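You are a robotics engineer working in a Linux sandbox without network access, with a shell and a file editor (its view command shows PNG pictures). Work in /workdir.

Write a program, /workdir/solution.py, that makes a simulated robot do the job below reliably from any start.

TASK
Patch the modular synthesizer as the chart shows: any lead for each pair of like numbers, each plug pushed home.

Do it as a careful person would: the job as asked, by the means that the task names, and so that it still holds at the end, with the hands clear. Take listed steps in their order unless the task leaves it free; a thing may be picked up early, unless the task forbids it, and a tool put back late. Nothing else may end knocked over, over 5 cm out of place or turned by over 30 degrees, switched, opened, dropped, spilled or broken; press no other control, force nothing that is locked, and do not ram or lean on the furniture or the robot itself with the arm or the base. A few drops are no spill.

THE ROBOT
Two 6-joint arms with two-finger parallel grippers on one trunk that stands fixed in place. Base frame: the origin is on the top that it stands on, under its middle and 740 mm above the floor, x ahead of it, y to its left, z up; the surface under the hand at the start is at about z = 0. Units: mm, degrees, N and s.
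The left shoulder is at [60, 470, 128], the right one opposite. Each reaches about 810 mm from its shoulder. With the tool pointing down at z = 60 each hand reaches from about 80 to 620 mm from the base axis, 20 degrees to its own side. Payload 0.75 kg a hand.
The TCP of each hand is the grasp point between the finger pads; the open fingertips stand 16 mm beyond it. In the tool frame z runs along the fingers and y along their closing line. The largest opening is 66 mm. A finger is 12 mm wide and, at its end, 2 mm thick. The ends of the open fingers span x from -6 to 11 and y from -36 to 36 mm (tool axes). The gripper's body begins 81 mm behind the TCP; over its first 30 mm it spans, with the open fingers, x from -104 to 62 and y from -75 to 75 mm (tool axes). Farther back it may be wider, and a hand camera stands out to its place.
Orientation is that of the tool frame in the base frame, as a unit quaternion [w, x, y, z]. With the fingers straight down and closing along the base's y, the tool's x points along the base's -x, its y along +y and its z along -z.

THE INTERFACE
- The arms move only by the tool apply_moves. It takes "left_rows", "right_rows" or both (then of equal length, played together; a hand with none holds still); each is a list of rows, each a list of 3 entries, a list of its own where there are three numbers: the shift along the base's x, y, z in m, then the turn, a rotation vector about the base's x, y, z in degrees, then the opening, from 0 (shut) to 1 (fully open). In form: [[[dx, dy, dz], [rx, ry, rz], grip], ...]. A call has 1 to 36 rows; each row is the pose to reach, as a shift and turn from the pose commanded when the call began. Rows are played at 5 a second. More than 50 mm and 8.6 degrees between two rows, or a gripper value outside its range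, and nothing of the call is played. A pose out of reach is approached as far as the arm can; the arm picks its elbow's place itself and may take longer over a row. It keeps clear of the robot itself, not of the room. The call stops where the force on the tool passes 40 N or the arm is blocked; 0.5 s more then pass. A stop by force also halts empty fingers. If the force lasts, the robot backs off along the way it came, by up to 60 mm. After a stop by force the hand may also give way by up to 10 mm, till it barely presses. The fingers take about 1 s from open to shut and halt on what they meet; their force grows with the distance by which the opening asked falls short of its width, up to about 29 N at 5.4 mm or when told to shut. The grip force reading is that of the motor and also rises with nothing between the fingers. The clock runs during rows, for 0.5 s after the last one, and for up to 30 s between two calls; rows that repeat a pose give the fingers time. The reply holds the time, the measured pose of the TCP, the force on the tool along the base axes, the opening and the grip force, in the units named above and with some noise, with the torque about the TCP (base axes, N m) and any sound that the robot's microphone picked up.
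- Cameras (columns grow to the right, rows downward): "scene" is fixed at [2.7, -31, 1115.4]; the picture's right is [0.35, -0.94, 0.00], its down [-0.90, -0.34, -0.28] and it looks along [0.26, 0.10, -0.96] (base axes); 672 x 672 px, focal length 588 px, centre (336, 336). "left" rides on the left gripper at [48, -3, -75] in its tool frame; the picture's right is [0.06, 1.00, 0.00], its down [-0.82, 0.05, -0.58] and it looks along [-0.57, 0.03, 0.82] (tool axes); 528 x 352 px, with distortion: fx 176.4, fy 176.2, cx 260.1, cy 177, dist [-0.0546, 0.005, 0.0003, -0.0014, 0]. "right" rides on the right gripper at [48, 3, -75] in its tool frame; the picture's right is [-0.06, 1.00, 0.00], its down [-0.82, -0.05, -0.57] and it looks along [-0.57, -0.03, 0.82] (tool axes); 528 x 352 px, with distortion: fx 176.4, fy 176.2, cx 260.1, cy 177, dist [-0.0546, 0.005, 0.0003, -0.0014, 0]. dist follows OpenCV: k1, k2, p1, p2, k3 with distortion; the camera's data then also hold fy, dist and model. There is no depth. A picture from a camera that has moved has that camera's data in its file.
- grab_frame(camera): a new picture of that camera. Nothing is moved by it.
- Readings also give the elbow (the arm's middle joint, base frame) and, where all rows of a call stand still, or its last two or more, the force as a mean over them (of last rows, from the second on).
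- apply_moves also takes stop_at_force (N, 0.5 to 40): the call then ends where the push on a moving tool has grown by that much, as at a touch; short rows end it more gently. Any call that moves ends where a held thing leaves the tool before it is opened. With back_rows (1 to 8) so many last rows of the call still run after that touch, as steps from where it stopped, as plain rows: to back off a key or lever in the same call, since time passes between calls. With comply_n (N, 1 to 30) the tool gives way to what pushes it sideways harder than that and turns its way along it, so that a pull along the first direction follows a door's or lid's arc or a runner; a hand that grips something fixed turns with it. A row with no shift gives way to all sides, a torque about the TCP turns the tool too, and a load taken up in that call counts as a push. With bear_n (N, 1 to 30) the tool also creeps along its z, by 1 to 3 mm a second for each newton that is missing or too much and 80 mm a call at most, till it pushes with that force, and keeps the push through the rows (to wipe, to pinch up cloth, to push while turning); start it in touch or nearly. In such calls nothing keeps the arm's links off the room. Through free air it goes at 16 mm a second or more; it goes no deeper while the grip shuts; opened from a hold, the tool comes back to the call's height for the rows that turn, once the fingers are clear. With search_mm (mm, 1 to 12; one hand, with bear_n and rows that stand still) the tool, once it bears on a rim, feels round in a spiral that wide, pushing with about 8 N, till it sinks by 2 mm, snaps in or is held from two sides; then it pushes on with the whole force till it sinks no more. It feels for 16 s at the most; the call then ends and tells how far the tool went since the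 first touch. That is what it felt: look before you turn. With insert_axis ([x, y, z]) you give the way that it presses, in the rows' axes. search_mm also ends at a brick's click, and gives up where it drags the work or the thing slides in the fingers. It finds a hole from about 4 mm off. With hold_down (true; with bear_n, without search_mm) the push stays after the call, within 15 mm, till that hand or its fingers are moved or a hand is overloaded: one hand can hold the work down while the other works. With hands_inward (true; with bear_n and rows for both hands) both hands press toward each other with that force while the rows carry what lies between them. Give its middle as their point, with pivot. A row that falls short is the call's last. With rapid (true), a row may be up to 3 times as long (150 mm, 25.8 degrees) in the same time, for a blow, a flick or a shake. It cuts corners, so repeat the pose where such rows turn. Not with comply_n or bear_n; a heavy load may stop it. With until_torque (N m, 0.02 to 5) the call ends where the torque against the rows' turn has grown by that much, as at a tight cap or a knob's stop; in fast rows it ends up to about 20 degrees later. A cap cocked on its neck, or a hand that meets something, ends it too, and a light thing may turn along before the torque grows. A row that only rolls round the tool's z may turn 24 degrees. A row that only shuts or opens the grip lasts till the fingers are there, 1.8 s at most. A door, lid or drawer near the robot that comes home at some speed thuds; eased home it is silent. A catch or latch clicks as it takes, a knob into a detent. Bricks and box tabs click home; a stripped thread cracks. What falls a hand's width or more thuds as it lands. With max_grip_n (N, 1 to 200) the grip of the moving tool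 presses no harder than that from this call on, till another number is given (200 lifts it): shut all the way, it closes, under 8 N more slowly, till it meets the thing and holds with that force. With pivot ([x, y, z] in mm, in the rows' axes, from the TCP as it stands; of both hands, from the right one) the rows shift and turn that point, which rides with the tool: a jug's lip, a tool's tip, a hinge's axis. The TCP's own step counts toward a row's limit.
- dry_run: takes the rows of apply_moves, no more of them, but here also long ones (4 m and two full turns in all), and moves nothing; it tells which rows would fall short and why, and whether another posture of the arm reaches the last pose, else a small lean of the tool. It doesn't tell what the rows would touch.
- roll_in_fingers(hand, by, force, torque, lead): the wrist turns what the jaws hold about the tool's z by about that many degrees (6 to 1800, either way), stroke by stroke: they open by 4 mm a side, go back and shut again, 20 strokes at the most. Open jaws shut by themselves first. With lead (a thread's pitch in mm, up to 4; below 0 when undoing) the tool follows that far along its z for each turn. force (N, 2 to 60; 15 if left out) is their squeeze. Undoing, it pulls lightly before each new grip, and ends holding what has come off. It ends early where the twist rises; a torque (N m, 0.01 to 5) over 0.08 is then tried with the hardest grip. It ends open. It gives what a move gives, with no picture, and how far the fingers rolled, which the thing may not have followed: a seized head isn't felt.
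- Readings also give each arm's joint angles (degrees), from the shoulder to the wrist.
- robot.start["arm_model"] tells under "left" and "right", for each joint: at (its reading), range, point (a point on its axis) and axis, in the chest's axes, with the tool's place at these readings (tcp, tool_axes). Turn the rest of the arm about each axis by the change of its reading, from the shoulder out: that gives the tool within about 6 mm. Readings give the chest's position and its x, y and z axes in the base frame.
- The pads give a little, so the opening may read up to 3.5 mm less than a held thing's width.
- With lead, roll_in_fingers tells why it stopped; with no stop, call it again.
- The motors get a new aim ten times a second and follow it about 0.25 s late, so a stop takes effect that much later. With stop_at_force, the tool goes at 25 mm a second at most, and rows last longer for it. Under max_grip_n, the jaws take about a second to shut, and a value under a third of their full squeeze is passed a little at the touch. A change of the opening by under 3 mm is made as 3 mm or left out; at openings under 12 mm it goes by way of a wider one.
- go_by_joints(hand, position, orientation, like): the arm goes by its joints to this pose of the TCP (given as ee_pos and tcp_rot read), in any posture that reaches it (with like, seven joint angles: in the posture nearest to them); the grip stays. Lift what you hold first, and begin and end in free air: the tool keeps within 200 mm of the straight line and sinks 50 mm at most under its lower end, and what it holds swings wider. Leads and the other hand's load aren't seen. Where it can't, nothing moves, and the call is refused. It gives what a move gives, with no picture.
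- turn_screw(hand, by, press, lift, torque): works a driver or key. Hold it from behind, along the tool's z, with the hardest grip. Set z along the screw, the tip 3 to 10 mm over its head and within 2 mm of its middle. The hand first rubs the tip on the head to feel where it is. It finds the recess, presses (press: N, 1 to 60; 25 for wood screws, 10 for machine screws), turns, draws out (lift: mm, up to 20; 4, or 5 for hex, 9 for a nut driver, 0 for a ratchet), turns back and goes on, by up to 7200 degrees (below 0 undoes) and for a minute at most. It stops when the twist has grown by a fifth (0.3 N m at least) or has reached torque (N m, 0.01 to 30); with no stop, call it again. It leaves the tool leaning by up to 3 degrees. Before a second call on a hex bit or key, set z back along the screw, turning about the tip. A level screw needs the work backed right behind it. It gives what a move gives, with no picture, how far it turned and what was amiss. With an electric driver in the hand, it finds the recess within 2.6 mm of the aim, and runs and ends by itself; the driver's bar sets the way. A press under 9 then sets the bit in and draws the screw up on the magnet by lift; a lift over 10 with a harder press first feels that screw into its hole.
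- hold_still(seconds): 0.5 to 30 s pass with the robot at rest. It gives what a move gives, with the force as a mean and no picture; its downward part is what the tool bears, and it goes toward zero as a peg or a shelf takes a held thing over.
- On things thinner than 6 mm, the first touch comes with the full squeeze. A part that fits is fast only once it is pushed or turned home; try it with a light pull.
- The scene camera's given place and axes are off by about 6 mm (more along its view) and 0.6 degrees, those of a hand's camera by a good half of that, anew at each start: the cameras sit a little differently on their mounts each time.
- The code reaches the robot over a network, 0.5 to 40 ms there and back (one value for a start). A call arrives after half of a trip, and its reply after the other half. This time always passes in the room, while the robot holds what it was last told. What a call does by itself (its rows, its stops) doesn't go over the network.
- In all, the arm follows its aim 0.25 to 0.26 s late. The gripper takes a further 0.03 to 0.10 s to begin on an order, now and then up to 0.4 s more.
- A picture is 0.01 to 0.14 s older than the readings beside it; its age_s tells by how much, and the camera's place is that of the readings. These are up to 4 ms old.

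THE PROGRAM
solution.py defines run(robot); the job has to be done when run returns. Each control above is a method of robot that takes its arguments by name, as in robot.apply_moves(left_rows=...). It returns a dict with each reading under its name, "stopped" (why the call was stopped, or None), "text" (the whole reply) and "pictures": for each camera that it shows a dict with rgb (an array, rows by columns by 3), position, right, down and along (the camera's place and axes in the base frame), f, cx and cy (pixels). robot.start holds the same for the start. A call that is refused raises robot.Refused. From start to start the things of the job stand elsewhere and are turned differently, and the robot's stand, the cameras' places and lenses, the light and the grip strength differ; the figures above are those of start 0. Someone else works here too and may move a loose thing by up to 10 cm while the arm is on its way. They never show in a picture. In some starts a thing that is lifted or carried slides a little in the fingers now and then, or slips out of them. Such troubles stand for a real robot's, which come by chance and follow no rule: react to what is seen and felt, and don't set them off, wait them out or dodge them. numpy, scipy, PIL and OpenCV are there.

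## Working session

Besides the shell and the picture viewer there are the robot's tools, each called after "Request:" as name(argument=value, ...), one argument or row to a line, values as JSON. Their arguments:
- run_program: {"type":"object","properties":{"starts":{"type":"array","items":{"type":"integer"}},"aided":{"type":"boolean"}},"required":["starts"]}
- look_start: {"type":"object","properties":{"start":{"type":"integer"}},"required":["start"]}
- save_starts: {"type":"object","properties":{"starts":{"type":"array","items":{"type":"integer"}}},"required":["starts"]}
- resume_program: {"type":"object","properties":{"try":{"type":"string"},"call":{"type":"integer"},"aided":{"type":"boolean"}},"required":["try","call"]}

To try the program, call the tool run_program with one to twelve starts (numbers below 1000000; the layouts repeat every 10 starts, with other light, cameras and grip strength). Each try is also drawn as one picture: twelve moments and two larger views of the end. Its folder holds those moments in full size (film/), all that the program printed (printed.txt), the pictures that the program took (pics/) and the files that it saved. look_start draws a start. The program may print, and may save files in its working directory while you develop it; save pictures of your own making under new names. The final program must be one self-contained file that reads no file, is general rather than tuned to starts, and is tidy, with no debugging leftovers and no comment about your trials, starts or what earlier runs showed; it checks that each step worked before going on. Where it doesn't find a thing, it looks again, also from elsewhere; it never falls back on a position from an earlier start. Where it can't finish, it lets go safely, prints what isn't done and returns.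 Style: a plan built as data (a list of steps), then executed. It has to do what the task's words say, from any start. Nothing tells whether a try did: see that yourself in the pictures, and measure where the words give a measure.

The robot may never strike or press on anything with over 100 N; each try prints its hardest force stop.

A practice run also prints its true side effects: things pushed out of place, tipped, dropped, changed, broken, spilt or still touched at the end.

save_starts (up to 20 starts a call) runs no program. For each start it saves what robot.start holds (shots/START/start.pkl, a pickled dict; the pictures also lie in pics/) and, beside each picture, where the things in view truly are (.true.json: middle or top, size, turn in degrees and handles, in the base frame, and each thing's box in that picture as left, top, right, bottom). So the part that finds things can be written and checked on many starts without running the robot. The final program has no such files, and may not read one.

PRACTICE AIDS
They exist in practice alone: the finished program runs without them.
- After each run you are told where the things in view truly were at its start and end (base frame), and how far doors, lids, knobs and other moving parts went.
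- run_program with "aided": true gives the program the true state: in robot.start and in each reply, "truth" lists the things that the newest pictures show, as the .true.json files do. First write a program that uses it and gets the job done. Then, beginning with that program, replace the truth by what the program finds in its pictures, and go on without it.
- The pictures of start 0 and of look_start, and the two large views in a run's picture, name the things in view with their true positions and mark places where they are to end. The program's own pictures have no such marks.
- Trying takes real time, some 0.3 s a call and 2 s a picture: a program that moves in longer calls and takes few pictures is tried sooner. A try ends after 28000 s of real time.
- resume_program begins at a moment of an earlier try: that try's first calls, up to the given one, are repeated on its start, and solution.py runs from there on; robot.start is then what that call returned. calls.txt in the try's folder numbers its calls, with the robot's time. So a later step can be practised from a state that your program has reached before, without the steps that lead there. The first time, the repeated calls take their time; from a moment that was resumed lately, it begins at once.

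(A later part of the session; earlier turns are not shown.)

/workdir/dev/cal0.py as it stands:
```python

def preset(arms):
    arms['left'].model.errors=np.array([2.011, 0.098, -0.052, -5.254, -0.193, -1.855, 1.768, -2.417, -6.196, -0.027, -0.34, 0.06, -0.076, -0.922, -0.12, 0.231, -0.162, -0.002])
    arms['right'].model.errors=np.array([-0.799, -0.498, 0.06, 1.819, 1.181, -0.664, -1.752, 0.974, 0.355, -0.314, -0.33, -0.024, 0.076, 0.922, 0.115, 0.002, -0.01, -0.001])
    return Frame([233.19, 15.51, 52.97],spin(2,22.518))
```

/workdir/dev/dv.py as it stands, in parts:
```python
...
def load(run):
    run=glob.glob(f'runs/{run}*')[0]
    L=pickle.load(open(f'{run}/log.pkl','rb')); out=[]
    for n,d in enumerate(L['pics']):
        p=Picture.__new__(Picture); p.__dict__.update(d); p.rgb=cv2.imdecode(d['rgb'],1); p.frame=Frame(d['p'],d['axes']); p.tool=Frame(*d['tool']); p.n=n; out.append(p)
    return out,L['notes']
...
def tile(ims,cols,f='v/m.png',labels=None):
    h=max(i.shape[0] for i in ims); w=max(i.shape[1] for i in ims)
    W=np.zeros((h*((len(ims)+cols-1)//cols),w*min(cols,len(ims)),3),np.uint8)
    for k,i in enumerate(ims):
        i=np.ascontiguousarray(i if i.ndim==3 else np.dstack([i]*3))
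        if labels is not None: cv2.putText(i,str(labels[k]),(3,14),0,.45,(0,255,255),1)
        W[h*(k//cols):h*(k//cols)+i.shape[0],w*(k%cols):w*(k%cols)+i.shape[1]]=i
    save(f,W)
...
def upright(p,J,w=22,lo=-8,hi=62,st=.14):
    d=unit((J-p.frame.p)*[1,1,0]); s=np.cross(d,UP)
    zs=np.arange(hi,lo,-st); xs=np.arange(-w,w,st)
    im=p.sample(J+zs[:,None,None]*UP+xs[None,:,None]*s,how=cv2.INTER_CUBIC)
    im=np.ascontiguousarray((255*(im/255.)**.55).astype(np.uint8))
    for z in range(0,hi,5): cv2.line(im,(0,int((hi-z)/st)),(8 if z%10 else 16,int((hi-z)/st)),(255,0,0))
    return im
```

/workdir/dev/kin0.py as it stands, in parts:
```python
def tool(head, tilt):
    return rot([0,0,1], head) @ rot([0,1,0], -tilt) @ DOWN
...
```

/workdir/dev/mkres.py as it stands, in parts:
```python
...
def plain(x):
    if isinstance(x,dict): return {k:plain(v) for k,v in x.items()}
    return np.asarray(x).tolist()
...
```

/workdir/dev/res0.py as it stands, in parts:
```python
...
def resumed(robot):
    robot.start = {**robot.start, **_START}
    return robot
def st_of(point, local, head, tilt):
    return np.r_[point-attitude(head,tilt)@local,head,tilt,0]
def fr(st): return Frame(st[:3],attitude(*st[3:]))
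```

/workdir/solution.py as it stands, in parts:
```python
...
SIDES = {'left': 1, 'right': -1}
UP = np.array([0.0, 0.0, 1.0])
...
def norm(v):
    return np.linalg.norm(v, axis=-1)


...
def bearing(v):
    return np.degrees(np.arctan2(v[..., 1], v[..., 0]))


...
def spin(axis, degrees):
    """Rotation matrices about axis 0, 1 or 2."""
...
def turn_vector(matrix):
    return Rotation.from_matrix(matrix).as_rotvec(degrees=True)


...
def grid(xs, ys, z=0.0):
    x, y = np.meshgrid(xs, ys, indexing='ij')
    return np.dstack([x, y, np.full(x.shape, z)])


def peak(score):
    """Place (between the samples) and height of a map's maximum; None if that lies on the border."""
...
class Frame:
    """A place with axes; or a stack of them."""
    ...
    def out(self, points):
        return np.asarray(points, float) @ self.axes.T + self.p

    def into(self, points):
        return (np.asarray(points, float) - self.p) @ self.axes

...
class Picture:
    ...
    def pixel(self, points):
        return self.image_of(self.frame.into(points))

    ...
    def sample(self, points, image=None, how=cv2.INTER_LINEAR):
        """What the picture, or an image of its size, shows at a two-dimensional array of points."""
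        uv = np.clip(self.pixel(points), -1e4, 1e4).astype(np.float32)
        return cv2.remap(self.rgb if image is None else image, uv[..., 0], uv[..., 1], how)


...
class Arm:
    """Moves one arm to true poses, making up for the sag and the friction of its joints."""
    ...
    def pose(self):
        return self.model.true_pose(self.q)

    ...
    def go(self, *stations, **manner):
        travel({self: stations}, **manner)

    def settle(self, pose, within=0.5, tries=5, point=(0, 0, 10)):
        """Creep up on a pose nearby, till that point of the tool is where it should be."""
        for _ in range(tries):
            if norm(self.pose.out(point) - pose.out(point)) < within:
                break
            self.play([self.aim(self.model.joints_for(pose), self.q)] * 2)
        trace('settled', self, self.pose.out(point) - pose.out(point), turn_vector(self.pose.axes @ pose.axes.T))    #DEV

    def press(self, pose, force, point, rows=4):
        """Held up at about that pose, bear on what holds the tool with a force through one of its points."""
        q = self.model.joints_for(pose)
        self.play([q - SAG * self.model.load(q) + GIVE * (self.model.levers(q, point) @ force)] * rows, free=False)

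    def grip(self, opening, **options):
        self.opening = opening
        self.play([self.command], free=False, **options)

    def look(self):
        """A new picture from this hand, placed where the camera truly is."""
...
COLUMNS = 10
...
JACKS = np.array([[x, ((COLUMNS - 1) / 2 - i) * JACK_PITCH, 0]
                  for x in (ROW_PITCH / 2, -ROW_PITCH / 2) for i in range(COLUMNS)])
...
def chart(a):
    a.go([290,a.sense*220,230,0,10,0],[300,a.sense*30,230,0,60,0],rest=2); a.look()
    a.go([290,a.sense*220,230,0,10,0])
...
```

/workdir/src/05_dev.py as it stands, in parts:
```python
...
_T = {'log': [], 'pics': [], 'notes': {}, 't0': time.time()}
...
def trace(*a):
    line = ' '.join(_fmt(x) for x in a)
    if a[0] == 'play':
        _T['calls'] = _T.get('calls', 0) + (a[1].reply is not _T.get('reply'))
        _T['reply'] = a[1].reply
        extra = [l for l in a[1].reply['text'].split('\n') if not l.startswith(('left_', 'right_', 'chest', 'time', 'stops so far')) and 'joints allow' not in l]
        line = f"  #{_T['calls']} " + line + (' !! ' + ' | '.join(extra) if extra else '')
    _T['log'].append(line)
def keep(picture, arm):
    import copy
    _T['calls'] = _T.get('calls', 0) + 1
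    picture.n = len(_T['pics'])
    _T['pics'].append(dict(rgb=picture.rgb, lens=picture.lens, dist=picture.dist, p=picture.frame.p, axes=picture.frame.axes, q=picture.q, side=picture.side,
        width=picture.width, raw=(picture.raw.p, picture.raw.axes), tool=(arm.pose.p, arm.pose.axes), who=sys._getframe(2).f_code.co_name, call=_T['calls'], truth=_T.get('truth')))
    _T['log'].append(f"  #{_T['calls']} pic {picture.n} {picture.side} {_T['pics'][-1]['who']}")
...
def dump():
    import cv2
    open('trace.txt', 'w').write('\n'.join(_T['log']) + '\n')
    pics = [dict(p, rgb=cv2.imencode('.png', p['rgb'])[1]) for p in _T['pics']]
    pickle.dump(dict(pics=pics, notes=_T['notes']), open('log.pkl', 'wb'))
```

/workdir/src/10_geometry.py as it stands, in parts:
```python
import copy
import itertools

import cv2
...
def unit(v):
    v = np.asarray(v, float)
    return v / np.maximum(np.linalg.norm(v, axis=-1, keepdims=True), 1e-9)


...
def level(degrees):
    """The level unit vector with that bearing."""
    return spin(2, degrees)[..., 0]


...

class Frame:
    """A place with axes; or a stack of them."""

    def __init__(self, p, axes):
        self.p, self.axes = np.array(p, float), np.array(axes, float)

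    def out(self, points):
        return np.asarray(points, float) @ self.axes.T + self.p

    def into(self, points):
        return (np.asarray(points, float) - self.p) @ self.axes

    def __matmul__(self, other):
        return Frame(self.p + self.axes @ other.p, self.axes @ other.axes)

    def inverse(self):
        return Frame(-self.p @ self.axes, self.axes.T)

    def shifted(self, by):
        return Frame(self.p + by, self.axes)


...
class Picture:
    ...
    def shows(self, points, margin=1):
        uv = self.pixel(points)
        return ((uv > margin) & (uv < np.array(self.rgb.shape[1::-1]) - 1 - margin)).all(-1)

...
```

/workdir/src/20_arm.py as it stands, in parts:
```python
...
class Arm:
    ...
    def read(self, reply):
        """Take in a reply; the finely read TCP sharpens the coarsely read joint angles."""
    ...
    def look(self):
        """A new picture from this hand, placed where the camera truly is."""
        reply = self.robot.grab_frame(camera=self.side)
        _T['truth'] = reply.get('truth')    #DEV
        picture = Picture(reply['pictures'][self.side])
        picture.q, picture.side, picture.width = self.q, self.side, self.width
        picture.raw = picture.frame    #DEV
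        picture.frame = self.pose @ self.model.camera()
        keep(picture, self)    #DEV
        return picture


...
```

View /workdir/v/m.png

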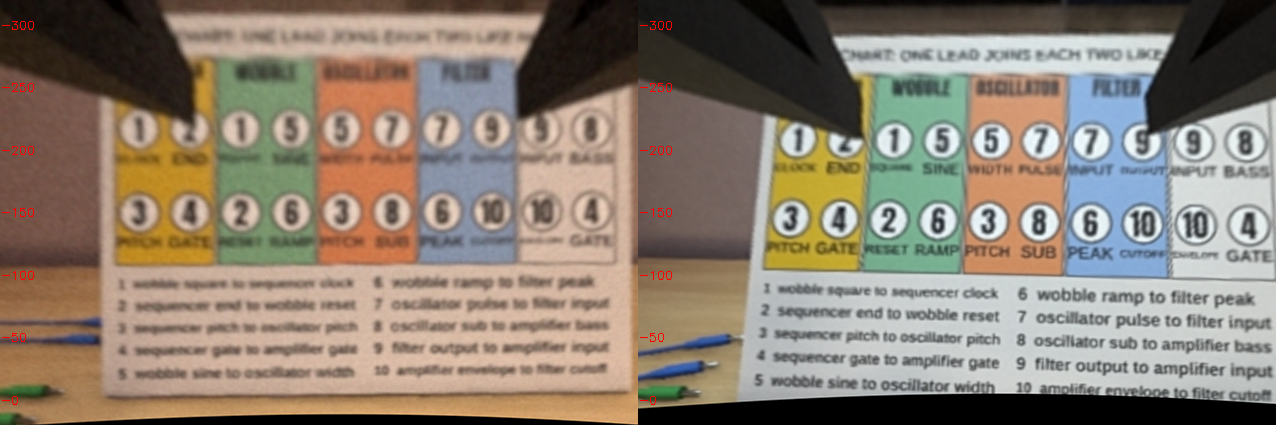

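```bash
cd /workdir && cat > src/40_chart.py <<'E'


# ---------------------------------------------------------------- the chart

# The chart's frame lies amid its lower edge: x up its face, y to the left.
CHART_SLOPE, CHART_LENGTH, CHART_HALF_WIDTH = 60.0, 305.0, 210.0
CIRCLES = np.array([[x, ((COLUMNS - 1) / 2 - i) * 40.1, 0] for x in (217, 150) for i in range(COLUMNS)])


def ring_filter(step):
    """Answers to a white circle with a dark rim."""
    t = np.arange(-18, 18.01, step)
    r = np.hypot(*np.meshgrid(t, t))
    white, rim = (r > 11.5) & (r < 14.5), (r > 15.8) & (r < 17.8)
    return (white / white.sum() - rim / rim.sum()).astype(np.float32)


def chart_frame(x):
    return Frame(x[..., :3], spin(2, x[..., 3]) @ spin(1, -x[..., 4]))


def find_chart(picture, table):
    """The chart's frame and the exact places of its circles, or None if they don't all show."""
    white = np.log(picture.rgb.min(2).astype(np.float32) + 20)
    plane = chart_frame(np.array([picture.frame.p[0] + 250, 0, table, 0, CHART_SLOPE]))
    face = picture.sample(plane.out(grid(np.arange(340.0), np.arange(-420, 420.0))), white)
    score = np.max([cv2.filter2D(face, -1, ring_filter(18 / n)) for n in (14, 16, 18, 20, 23)], axis=0)
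    score = ndi.maximum_filter(score.clip(0, 0.5), 5)
    eye, best = plane.into(picture.frame.p), (0, None)
    for yaw in range(-30, 31, 2):
        feet = grid(np.arange(-110, 110.0, 4), np.arange(-170, 170.0, 4)).reshape(-1, 3) + plane.p
        sight = plane.into(feet[:, None] + CIRCLES @ (spin(2, yaw) @ plane.axes).T) - eye
        at = eye[:2] - sight[..., :2] * eye[2] / sight[..., 2:] + [0, 420]
        merit = ndi.map_coordinates(score, np.moveaxis(at, -1, 0), order=0).mean(1)
        best = max(best, (merit.max(), np.r_[feet[merit.argmax()], yaw, CHART_SLOPE]), key=lambda b: b[0])
    x = best[1]
    if x is None:
        return None
    for reach in (7, 3):
        offsets = np.arange(-reach - 18, reach + 18.01, 0.5)
        frame, places = chart_frame(x), []
        for circle in CIRCLES:
            patch = picture.sample(frame.out(circle + grid(offsets, offsets)), white)
            top = peak(cv2.matchTemplate(patch, ring_filter(0.5), cv2.TM_CCORR))
            if top is None or top[1] < 0.06:
                return None
            places.append(frame.out(circle + np.r_[top[0] * 0.5 - reach, 0]))
        pixels = picture.pixel(places)
        x = least_squares(lambda y: np.r_[(picture.pixel(chart_frame(y).out(CIRCLES)) - pixels).ravel(),
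                                          0.2 * (y[4] - CHART_SLOPE)], x, loss='soft_l1').x
    if norm(picture.pixel(chart_frame(x).out(CIRCLES)) - pixels).max() > 2.5:
        return None
    return chart_frame(x), np.array(places)


def like_numbers(picture, chart, places):
    """The pairs of circles that hold the same number, or None if that isn't plain."""
    offsets = np.arange(-14, 14.01, 0.5)
    square, grey = grid(offsets, offsets) @ chart.axes.T, picture.rgb.mean(2).astype(np.float32)
    inside = np.hypot(*np.meshgrid(offsets, offsets)) < 13.5
    glyphs = []
    for place in places:
        patch = picture.sample(place + square, grey, cv2.INTER_CUBIC)
        ink = ((1 - patch / np.percentile(patch[inside], 85)) * inside).astype(np.float32)
        glyphs.append(cv2.GaussianBlur(ink, (0, 0), 1.5) - 0.8 * cv2.GaussianBlur(ink, (0, 0), 6))
    like = np.array([[cv2.matchTemplate(np.pad(a, 3), b, cv2.TM_CCORR_NORMED).max() for b in glyphs] for a in glyphs])
    np.fill_diagonal(like, -1)
    mates = like.argmax(1)
    ranked = np.sort(like, axis=1)
    trace('glyphs', ranked[:, -1].min(), (ranked[:, -1] - ranked[:, -2]).min())    #DEV
    if (mates[mates] != np.arange(len(mates))).any() or ranked[:, -1].min() < 0.85:
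        return None
    return [(a, int(b)) for a, b in enumerate(mates) if a < b]
E
cat > /tmp/r.py <<'E'
import sys,json; sys.path.insert(0,'dev')
from dv import *
from dv import _T
for s in range(10):
    P,N=load(f'015_start{s}'); tz=N['calib'][0]['panel'][0][2]-52
    for p in [p for p in P if p.who=='chart']:
        t=time.time(); f=find_chart(p,tz)
        if f is None: print(s,None); continue
        r=like_numbers(p,*f)
        print(s,f[0].p,round(bearing(f[0].axes[:,0]),1),round(f[0].p[2]-tz,1),r==[(0, 2), (1, 12), (3, 4), (5, 6), (7, 8), (9, 15), (10, 14), (11, 19), (13, 16), (17, 18)] or r,_T['log'][-1],round(time.time()-t,1))
E
python3 /tmp/r.py
cat > dev/p8.py <<'E'

def run(robot):
    try:
        arms={s:Arm(resumed(robot),s) for s in SIDES}; panel=preset(arms); a,b=arms['left'],arms['right']
        J=panel.out(JACKS[3]); H=-5; G=np.array([8.8,0,13.])
        a.grip(22); a.look(); b.look()
        st=st_of(J+37*UP,G,H,50)
        a.go(st,rest=1); a.settle(fr(st),.6,4); a.look(); b.look()
        a.grip(0); a.look(); b.look()
        goal=a.pose; m=a.model; pin=goal.into(J); side=np.zeros(3)
        for f in (6,12,18,24,28,32,34,34,0):
            a.press(Frame(a.pose.out(G)-goal.axes@G,goal.axes),side-f*UP,pin)
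            side+=.5*a.force*[1,1,0]
            trace('off',f,a.width,a.force,a.pose.out(G)-goal.out(G),turn_vector(a.pose.axes@goal.axes.T),a.reply['left_ft_torque'],{k:v for k,v in a.reply.items() if not k.startswith(('left','right','text','chest'))}); a.look(); b.look()
        a.grip(22); a.look(); b.look()
    finally: dump()
E
cat src/05_dev.py src/[123]*.py dev/cal0.py dev/res0.py dev/p8.py > solution.py
```

```text
0 [427.32  55.26   2.83] 7.0 2.2 None glyphs 0.59 0.00 0.4
0 [427.34  55.49   4.25] 6.6 3.6 None glyphs 0.55 0.01 0.4
1 None
1 None
2 None
2 [450.83  22.11  -4.16] 4.5 4.0 None glyphs 0.82 0.00 0.4
3 None
3 None
4 [447.07 -11.36   1.92] -1.9 3.7 None glyphs 0.61 0.01 0.4
4 [446.28 -11.92   1.96] -1.8 3.8 None glyphs 0.63 0.00 0.4
5 None
5 [434.22 -34.76  -1.34] -7.5 3.5 None glyphs 0.56 0.00 0.4
6 [436.73  34.69   0.49] 5.7 3.4 None glyphs 0.67 0.00 0.4
6 [436.82  34.82   2.06] 5.3 4.9 None glyphs 0.53 0.00 0.4
7 None
7 None
8 None
8 None
9 [461.18 -24.82   0.03] -4.2 3.7 True glyphs 0.90 0.01 0.4
9 [460.   -24.5   -0.02] -4.2 3.7 None glyphs 0.70 0.00 0.4
```

Request:
resume_program(
  try="011_start0",
  call=21,
)

```text
start 0: the program ran to its end; ended at 55 s after 42 calls; force stops 0; side effects: none; picture: runs/016_start0/film.png
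truly, at the start (base frame, mm): red patch lead middle [206.0, 391.0, 4.0]; red plug middle [173.0, 282.0, 5.0], turned 168.0 degrees; red plug middle [206.0, 285.0, 5.0], turned 167.0 degrees; orange patch lead middle [245.0, 397.0, 2.0]; orange plug middle [247.0, 290.0, 5.0], turned 39.0 degrees; orange plug middle [277.0, 289.0, 5.0], turned -178.0 degrees; yellow patch lead middle [315.0, 416.0, 2.0]; yellow plug middle [311.0, 306.0, 5.0], turned 21.0 degrees; yellow plug middle [343.0, 310.0, 5.0], turned 36.0 degrees; green patch lead middle [374.0, 411.0, 2.0]; green plug middle [371.0, 301.0, 5.0], turned 160.0 degrees; green plug middle [404.0, 305.0, 5.0], turned 172.0 degrees; blue patch lead middle [512.0, 447.0, 2.0]; blue plug middle [474.0, 344.0, 5.0], turned 74.0 degrees; blue plug middle [507.0, 337.0, 5.0], turned 14.0 degrees; purple patch lead middle [209.0, -331.0, 2.0]
truly, at the end (base frame, mm): red patch lead middle [206.0, 391.0, 4.0]; red plug middle [173.0, 282.0, 5.0], turned 168.0 degrees; red plug middle [206.0, 285.0, 5.0], turned 167.0 degrees; orange patch lead middle [245.0, 397.0, 2.0]; orange plug middle [247.0, 290.0, 5.0], turned 39.0 degrees; orange plug middle [277.0, 289.0, 5.0], turned -178.0 degrees; yellow patch lead middle [316.0, 56.0, 74.0]; yellow plug middle [235.0, 66.0, 61.0], turned 167.0 degrees; yellow plug middle [319.0, 166.0, 7.0], turned 179.0 degrees; green patch lead middle [374.0, 411.0, 2.0]; green plug middle [371.0, 301.0, 5.0], turned 158.0 degrees; green plug middle [404.0, 305.0, 5.0], turned 172.0 degrees; blue patch lead middle [512.0, 447.0, 2.0]; blue plug middle [474.0, 344.0, 5.0], turned 74.0 degrees; blue plug middle [507.0, 337.0, 5.0], turned 14.0 degrees; purple patch lead middle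 [209.0, -331.0, 2.0]
```

```bash
cd /workdir && grep -E '^off|!!' runs/016_start0/trace.txt | cut -c1-300
cat > /tmp/r.py <<'E'
import sys; sys.path.insert(0,'dev')
from dv import *
P,N=load('016')
panel=Frame([233.19, 15.51, 52.97],spin(2,22.518)); J=panel.out(JACKS[3]); n=len(P)
ids=[4,8,12,14,n-6,n-2]
tile([upright(P[i],J,w=20,hi=50,st=.25) for i in ids+[i+1 for i in ids]],6)
E
python3 /tmp/r.py
```

```text
off 6 5.90 [0.01, 1.23, 4.69] [-0.18, 0.23, -0.11] [0.03, 0.04, 0.09] [-0.05, -0.08, -0.03] {'stopped': None, 'time': 42.6, 'pictures': {}}
off 12 5.90 [0.31, -2.56, 9.47] [-0.67, 0.64, -1.16] [0.17, 0.1, 0.01] [-0.01, -0.07, 0.05] {'stopped': None, 'time': 44.0, 'pictures': {}}
off 18 5.90 [-0.04, 0.23, 16.08] [-0.75, 1.25, -2.78] [0.34, 0.06, 0.15] [-0.07, -0.15, -0.09] {'stopped': None, 'time': 45.4, 'pictures': {}}
off 24 5.90 [0.09, -0.8, 22.34] [-0.85, 1.3, -3.18] [0.2, 0.02, 0.28] [-0.05, -0.23, -0.05] {'stopped': None, 'time': 46.7, 'pictures': {}}
off 28 5.90 [-0.22, -0.85, 26.84] [-0.86, 1.07, -3.4] [0.11, 0.05, 0.3] [0.1, -0.22, 0.11] {'stopped': None, 'time': 48.1, 'pictures': {}}
  #28 play left t=49.6 at [227.2, 68.2, 97.5, -4.7, 49.7, 0.2] F [0.39, -2.96, 27.21] w 5.9 [-0.0, 2.92, 2.12, 3.3, -0.9, -0.08] !! heard: snap
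off 32 5.90 [0.39, -2.96, 27.21] [-2.49, 0.7, -8.28] [0.4, 0.31, -0.01] [-0.01, -0.26, -0.01] {'stopped': None, 'time': 49.6, 'heard': 'snap', 'pictures': {}}
off 34 6.30 [0.91, -0.34, 29.93] [-2.8, 0.59, -10.33] [0.15, 0.26, 0.4] [0.0, -0.15, -0.01] {'stopped': None, 'time': 51.0, 'pictures': {}}
off 34 6.30 [0.97, 0.29, 31.54] [-2.72, 0.23, -10.5] [0.06, 0.14, 0.37] [0.08, -0.21, 0.05] {'stopped': None, 'time': 52.4, 'pictures': {}}
off 0 6.30 [-0.16, -3.07, 0.86] [-2.34, 0.21, -10.28] [0.07, 0.05, 0.3] [0.08, 0.05, 0.05] {'stopped': None, 'time': 53.8, 'pictures': {}}
```

View /workdir/v/m.png

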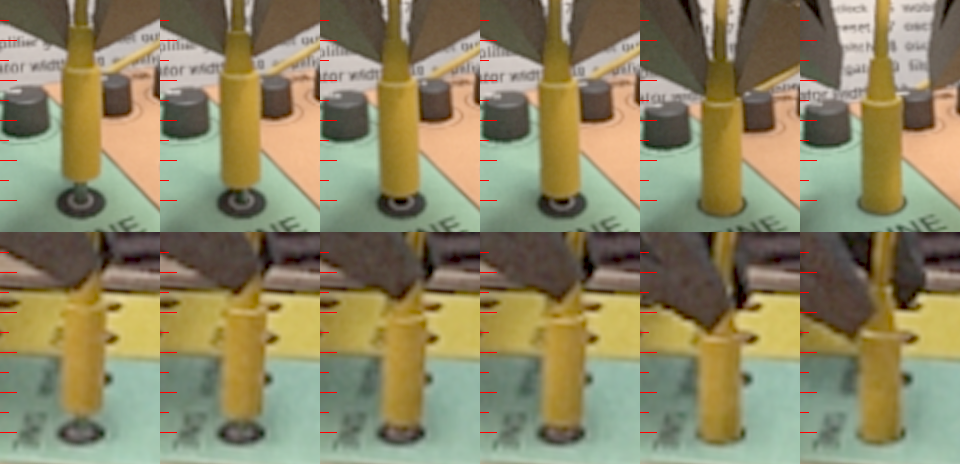

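```bash
cd /workdir && python3 - <<'E'
s=open('src/10_geometry.py').read()
s=s.replace("import itertools\n","import functools\nimport itertools\n")
s+='''
    @functools.cached_property
    def tones(self):
        """The picture in tones."""
        return tone_of(cv2.GaussianBlur(self.rgb.astype(np.float32), (0, 0), 0.6))
'''
s=s.replace('''class Frame:''','''def tone_of(rgb):
    """A colour as lightness and two hues, such that light and shade count for little."""
    return np.log(np.asarray(rgb, np.float32) + 18) @ np.float32([[0.2, 0.7, 0.4], [0.2, -0.7, 0.4], [0.2, 0, -0.8]])


class Frame:''')
open('src/10_geometry.py','w').write(s)
s=open('src/20_arm.py').read()
s=s.replace("picture.q, picture.side, picture.width = self.q, self.side, self.width","picture.q, picture.side, picture.width, picture.tool = self.q, self.side, self.width, self.pose")
open('src/20_arm.py','w').write(s)
E
cat > src/50_plugs.py <<'E'


# ---------------------------------------------------------------- seeing plugs

# A plug is measured from the middle of its body: along it toward the tip, and across it.
BODY, RADIUS, TIP, RELIEF = 13.0, 5.0, 27.0, -23.0
ON_BODY = [(s, t) for s in (-10, 0, 10) for t in (-2.8, 0, 2.8)]
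ON_TAIL = [(-17, 0), (-22, 0), (-28, 0)]
BESIDE = [(s, t * sign) for s, t in ((-9, 8), (0, 8), (9, 8), (-20, 6.5)) for sign in (-1, 1)]
AHEAD = [(18, -4), (18, 4), (20, 0), (25, 0), (31, 0)]
PATTERN = np.array(ON_BODY + ON_TAIL + BESIDE + AHEAD, float)
WEIGHTS = np.concatenate([np.full(len(part), weight / len(part))
                          for part, weight in ((ON_BODY, 0.7), (ON_TAIL, 0.3), (BESIDE, -0.6), (AHEAD, -0.6))])


class Plug:
    """Where a plug is, which way it points, its colour, and how plainly it was seen."""

    def __init__(self, centre, axis, tone=None, merit=0.0):
        self.centre, self.axis, self.tone, self.merit = np.array(centre, float), unit(axis), tone, merit

    def at(self, along):
        return self.centre + self.axis * along

    def carried(self, frame):
        return Plug(frame.out(self.centre), frame.axes @ self.axis, self.tone, self.merit)


def in_sight(picture, points):
    """Whether points are in the picture and not behind the fingers."""
    eye = picture.tool.into(picture.frame.p)
    sight = picture.tool.into(points) - eye
    crossing = eye + sight * (7 - eye[0]) / np.minimum(sight[..., :1], -1e-3)
    return picture.shows(points, 4) & ((crossing[..., 2] > 23) | (np.abs(crossing[..., 1]) < picture.width / 2 - 1))


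def likeness(picture, centres, axes):
    """How much the picture looks like a plug at each of those places, and the tone that it would have."""
    across = unit(np.cross(axes, centres - picture.frame.p))
    points = centres[:, None] + axes[..., None, :] * PATTERN[:, :1] + across[:, None] * PATTERN[:, 1:]
    seen = picture.sample(points, picture.tones)
    tone = seen[:, :len(ON_BODY)].mean(1)
    apart = norm(seen - tone[:, None])
    contrast = np.median(apart[:, WEIGHTS < 0], axis=1)
    merit = np.exp(-((apart + 0.015) / (0.6 * contrast[:, None] + 1e-3)) ** 2) @ WEIGHTS
    return merit * picture.shows(points).all(1), tone


def spot_plugs(picture, plane, axes, least=0.45):
    """Plugs whose middles lie on a plane (a grid of points 2 mm apart), pointing along one of the axes."""
    image = picture.sample(plane, cv2.blur(picture.rgb, (3, 3)))
    odd = (norm(tone_of(image) - tone_of(cv2.medianBlur(image, 21))) > 0.09) & in_sight(picture, plane)
    odd &= np.cumsum(odd).reshape(odd.shape) < 30000
    if not odd.any():
        return []
    merits = np.zeros(odd.shape + (len(axes),), np.float32)
    merits[odd] = np.array([likeness(picture, plane[odd], axis)[0] for axis in axes]).T
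    best = merits.max(2)
    tops = (best == ndi.maximum_filter(best, 7)) & (best > least)
    if not tops.any():
        return []
    centres, axes = plane[tops], axes[merits[tops].argmax(1)]
    merit, tone = likeness(picture, centres, axes)
    return sorted(map(Plug, centres, axes, tone, merit), key=lambda plug: -plug.merit)


def rim(picture, centre, axis):
    """Points of a plug's outline as that camera sees it, and the way outward at each."""
    sight = centre - picture.frame.p
    across = unit(np.cross(axis, sight))
    points, outward = [], []
    for sign in (-1, 1):
        for along, radius in [(s, RADIUS) for s in (-10, -6, -2, 2, 6, 10)] + [(-18, 3.1), (-21, 2.8)]:
            points.append(centre + axis * along + across * sign * radius)
            outward.append(across * sign)
        for end, t in ((1, 2.6), (1, 3.6), (-1, 4.2)):
            view = unit(sight + axis * end * BODY) @ axis
            bulge = np.sqrt((RADIUS ** 2 - t ** 2) * view ** 2 / (1 - view ** 2))
            points.append(centre + axis * end * (BODY + bulge) + across * sign * t)
            outward.append(axis * end)
    return np.array(points), np.array(outward)


def fit_plug(pictures, plug, firmness=(0.02, 0.02, 0.02), straightness=(1.0, 1.0, 1.0)):
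    """The plug, moved till its outline fits the pictures; the weights tie its place and axis to what they were."""
    steps = np.arange(-3, 3.01, 0.2)
    x = np.zeros(6)
    for reach in (2.5, 1.5, 1.0):
        edges = []
        for picture in pictures:
            centre, axis = plug.centre + x[:3], unit(plug.axis + x[3:])
            points, outward = rim(picture, centre, axis)
            seen = picture.sample(points[:, None] + outward[:, None] * steps[:, None], picture.tones, cv2.INTER_CUBIC)
            apart = norm(seen - likeness(picture, centre[None], axis)[1])
            slope = ndi.gaussian_filter1d(apart, 1.5, axis=1, order=1).clip(0) ** 3 * np.exp(-(steps / reach) ** 4)
            shift = (slope @ steps) / (slope.sum(1) + 1e-12)
            strength = np.cbrt(slope.sum(1))
            edges.append((unit(points + outward * shift[:, None] - picture.frame.p),
                          np.minimum(strength / (np.median(strength) + 1e-9), 1)))

        def residuals(y):
            parts = [y[:3] * firmness, y[3:] * straightness]
            for picture, (rays, weights) in zip(pictures, edges):
                points, outward = rim(picture, plug.centre + y[:3], unit(plug.axis + y[3:]))
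                parts.append(((unit(points - picture.frame.p) - rays) * outward).sum(1) * picture.lens[0, 0] * weights)
            return np.concatenate(parts)

        x = least_squares(residuals, x, loss='soft_l1', f_scale=0.3, x_scale=[1] * 3 + [0.05] * 3, ftol=1e-3).x
    centre, axis = plug.centre + x[:3], unit(plug.axis + x[3:])
    merits, tones = zip(*[likeness(picture, centre[None], axis) for picture in pictures])
    return Plug(centre, axis, tones[-1][0], float(np.mean(merits)))
E
cat > /tmp/r.py <<'E'
import sys,json; sys.path.insert(0,'dev')
from dv import *
ims=[]
for s in range(10):
    P,N=load(f'015_start{s}'); tz=N['calib'][0]['panel'][0][2]-52
    T=json.load(open(glob.glob(f'shots/{s}/pics/*scene.true.json')[0])); T=T if isinstance(T,list) else T['things']
    truth=np.array([t['middle'] for t in T if t['name'].endswith('plug')])
    G=grid(np.arange(680,20,-2.),np.arange(520,-520,-2.),tz+5); mos=np.zeros(G.shape,np.uint8); q=np.full(G.shape[:2],1e9); found=[]; t=time.time()
    for p in [p for p in P if p.who=='scan']:
        d=np.where(in_sight(p,G),norm(G-p.frame.p),1e9); mos[d<q]=p.sample(G)[d<q]; q=np.minimum(d,q)
        c=p.frame.p; pl=grid(np.arange(c[0]-60,c[0]+220,2.),np.arange(c[1]-200,c[1]+200,2.),tz+5)
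        for f in spot_plugs(p,pl,level(np.arange(0,360,12.)),.45):
            found.append(fit_plug([p],f,(.02,.02,10),(1,1,100)))
    for f in found:
        uv=lambda x:(int((520-x[1])/2),int((680-x[0])/2))
        col=(0,255,0) if f.merit>.7 else (255,255,0) if f.merit>.55 else (255,0,0)
        cv2.line(mos,uv(f.at(20)),uv(f.at(45)),col,1)
    e=[(norm(truth-f.at(2)).min(),f.merit) for f in found]; e=np.array([x for x in e if x[0]<8])
    print(s,len(found),round(time.time()-t,1),len(e),e.mean(0),e.min(0),e.max(0))
    ims.append(mos)
tile(ims[:6],2); tile(ims[6:],2,'v/m2.png')
E
python3 /tmp/r.py
```

```text
Traceback (most recent call last):
  File "/tmp/r.py", line 7, in <module>
    truth=np.array([t['middle'] for t in T if t['name'].endswith('plug')])
                    ~^^^^^^^^^^
KeyError: 'middle'
```

```bash
cd /workdir && python3 -c "
import json,glob
T=json.load(open(glob.glob('shots/0/pics/*scene.true.json')[0])); T=T if isinstance(T,list) else T['things']; print(T[1])"; sed -i "s/t\['middle'\]/t.get('middle') or t.get('middle_mm') or t.get('center') or t.get('centre') or t.get('at')/" /tmp/r.py; python3 /tmp/r.py
```

```text
{'name': 'red plug', 'centre': [173.0, 282.0, 5.0], 'size': [10.0, 10.0, 50.0], 'yaw': 168.0, 'tilt': 90, 'foot_top_z': [-1.0, 11.0], 'box': [198, 360, 220, 375]}
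0 352 11.8 19 [1.68 0.8 ] [0.65 0.53] [6.19 0.88]
1 356 10.6 6 [6.94 0.4 ] [6.32 0.17] [7.47 0.67]
2 322 9.7 22 [3.84 0.8 ] [2.92 0.66] [5.31 0.89]
3 321 9.6 21 [3.35 0.81] [2.18 0.69] [4.77 0.88]
4 307 9.6 19 [3.91 0.76] [2.65 0.  ] [6.57 0.89]
5 395 11.8 23 [4.4 0.8] [2.74 0.58] [6.05 0.91]
6 319 10.5 20 [6.26 0.78] [3.65 0.51] [7.74 0.88]
7 283 9.4 22 [6.35 0.79] [4.46 0.65] [7.7  0.87]
8 294 9.4 19 [2.42 0.77] [1.48 0.5 ] [3.38 0.87]
9 310 9.4 19 [4.7  0.82] [2.62 0.68] [6.7  0.88]
```

View /workdir/v/m.png

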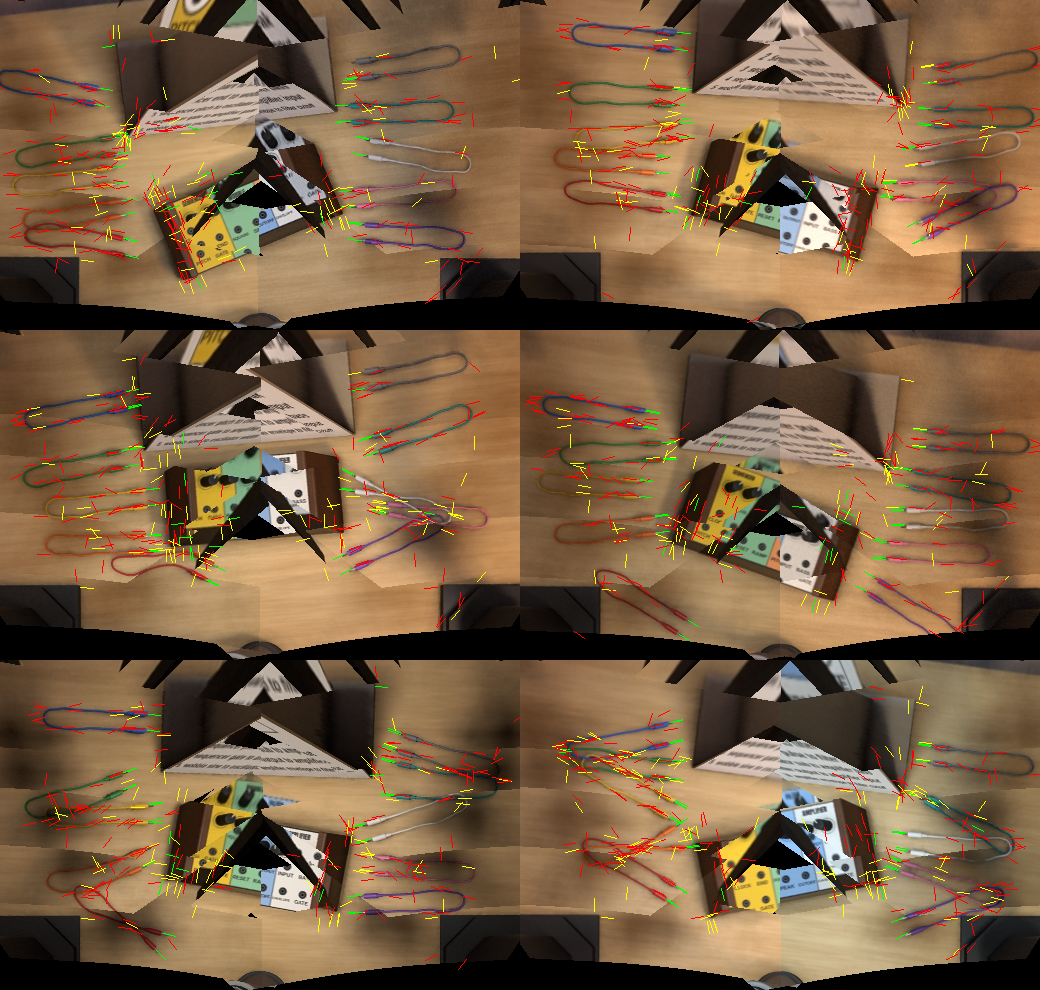

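```bash
cd /workdir && python3 - <<'E'
s=open('src/50_plugs.py').read()
i=s.index("ON_BODY ="); j=s.index("\n\nclass Plug")
s=s[:i]+'''ON_PLUG = [[(s, t) for s in (-10, 0, 10)] for t in (0, -3.2, 3.2)] + [[(-17, 0), (-22, 0), (-28, 0)]]
OFF_PLUG = ([[(s, t) for s in (-9, 0, 9)] for t in (-8, 8)]
            + [[(-20, -6.2), (-20, 6.2), (-30, -5.5), (-30, 5.5)], [(18, -4), (18, 4), (20, 0), (25, 0), (31, 0)]])
PATTERN = np.concatenate(ON_PLUG + OFF_PLUG)
PARTS = np.cumsum([len(part) for part in ON_PLUG + OFF_PLUG])
'''+s[j:]
i=s.index("    tone = seen[:, :len(ON_BODY)]"); j=s.index("    return merit * picture.shows")
s=s[:i]+'''    tone = seen[:, :PARTS[2]].mean(1)
    apart = norm(seen - tone[:, None])
    contrast = np.median(apart[:, PARTS[3]:], axis=1)
    same = np.exp(-((apart + 0.02) / (0.7 * contrast[:, None] + 1e-3)) ** 3)
    middle, one, other, tail, left, right, neck, ahead = (part.mean(1) for part in np.split(same, PARTS[:-1], axis=1))
    merit = middle * one * other * (0.3 + 0.7 * tail) * (1 - 0.7 * left) * (1 - 0.7 * right) * (1 - neck) * (1 - ahead)
'''+s[j:]
open('src/50_plugs.py','w').write(s)
E
cat > dev/t7.py <<'E'
import sys,json; sys.path.insert(0,'dev')
from dv import *
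pos=[];neg=[]
def crop(p,f):
    ac=unit(np.cross(f.axis,f.centre-p.frame.p)); S,T=np.meshgrid(np.arange(-45,35,.8),np.arange(-20,20,.8),indexing='ij')
    return p.sample(f.centre+S[...,None]*f.axis+T[...,None]*ac)
for s in range(10):
    P,N=load(f'015_start{s}'); tz=N['calib'][0]['panel'][0][2]-52
    found=[]; t=time.time()
    for p in [p for p in P if p.who=='scan']:
        c=p.frame.p; pl=grid(np.arange(c[0]-60,c[0]+220,2.),np.arange(c[1]-200,c[1]+200,2.),tz+5)
        for f in spot_plugs(p,pl,level(np.arange(0,360,12.)),.25):
            g=fit_plug([p],f,(.02,.02,10),(1,1,100)); found.append((g.merit,f.merit,crop(p,g),g))
    found.sort(key=lambda x:-x[0]); keep=[]
    for f in found:
        if all(norm(f[3].centre-k[3].centre)>8 for k in keep): keep.append(f)
    print(s,len(found),round(time.time()-t),np.array([k[0] for k in keep[14:26]]))
    pos+=keep[15:27]
tile([f[2] for f in pos],24,labels=[f'{f[0]:.2f}'[1:] for f in pos])
E
python3 dev/t7.py
```

```text
0 84 7 [0.7  0.7  0.69 0.68 0.66 0.59 0.56 0.55 0.55 0.52 0.45 0.43]
1 69 5 [0.65 0.64 0.63 0.57 0.49 0.46 0.39 0.38 0.36 0.33 0.32 0.29]
2 90 5 [0.7  0.68 0.56 0.51 0.5  0.5  0.49 0.48 0.43 0.41 0.38 0.38]
3 80 5 [0.71 0.69 0.68 0.6  0.54 0.51 0.45 0.45 0.43 0.43 0.36 0.33]
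4 72 5 [0.66 0.61 0.6  0.59 0.5  0.44 0.4  0.36 0.32 0.32 0.32 0.32]
5 96 5 [0.64 0.58 0.57 0.55 0.54 0.53 0.43 0.39 0.36 0.36 0.34 0.34]
6 72 5 [0.71 0.69 0.68 0.67 0.67 0.67 0.61 0.58 0.5  0.45 0.44 0.41]
7 66 5 [0.69 0.69 0.66 0.65 0.64 0.64 0.56 0.34 0.31 0.31 0.3  0.29]
8 65 5 [0.67 0.66 0.59 0.45 0.41 0.38 0.37 0.35 0.31 0.28 0.26 0.25]
9 70 5 [0.72 0.65 0.6  0.51 0.48 0.45 0.43 0.41 0.39 0.36 0.32 0.31]
```

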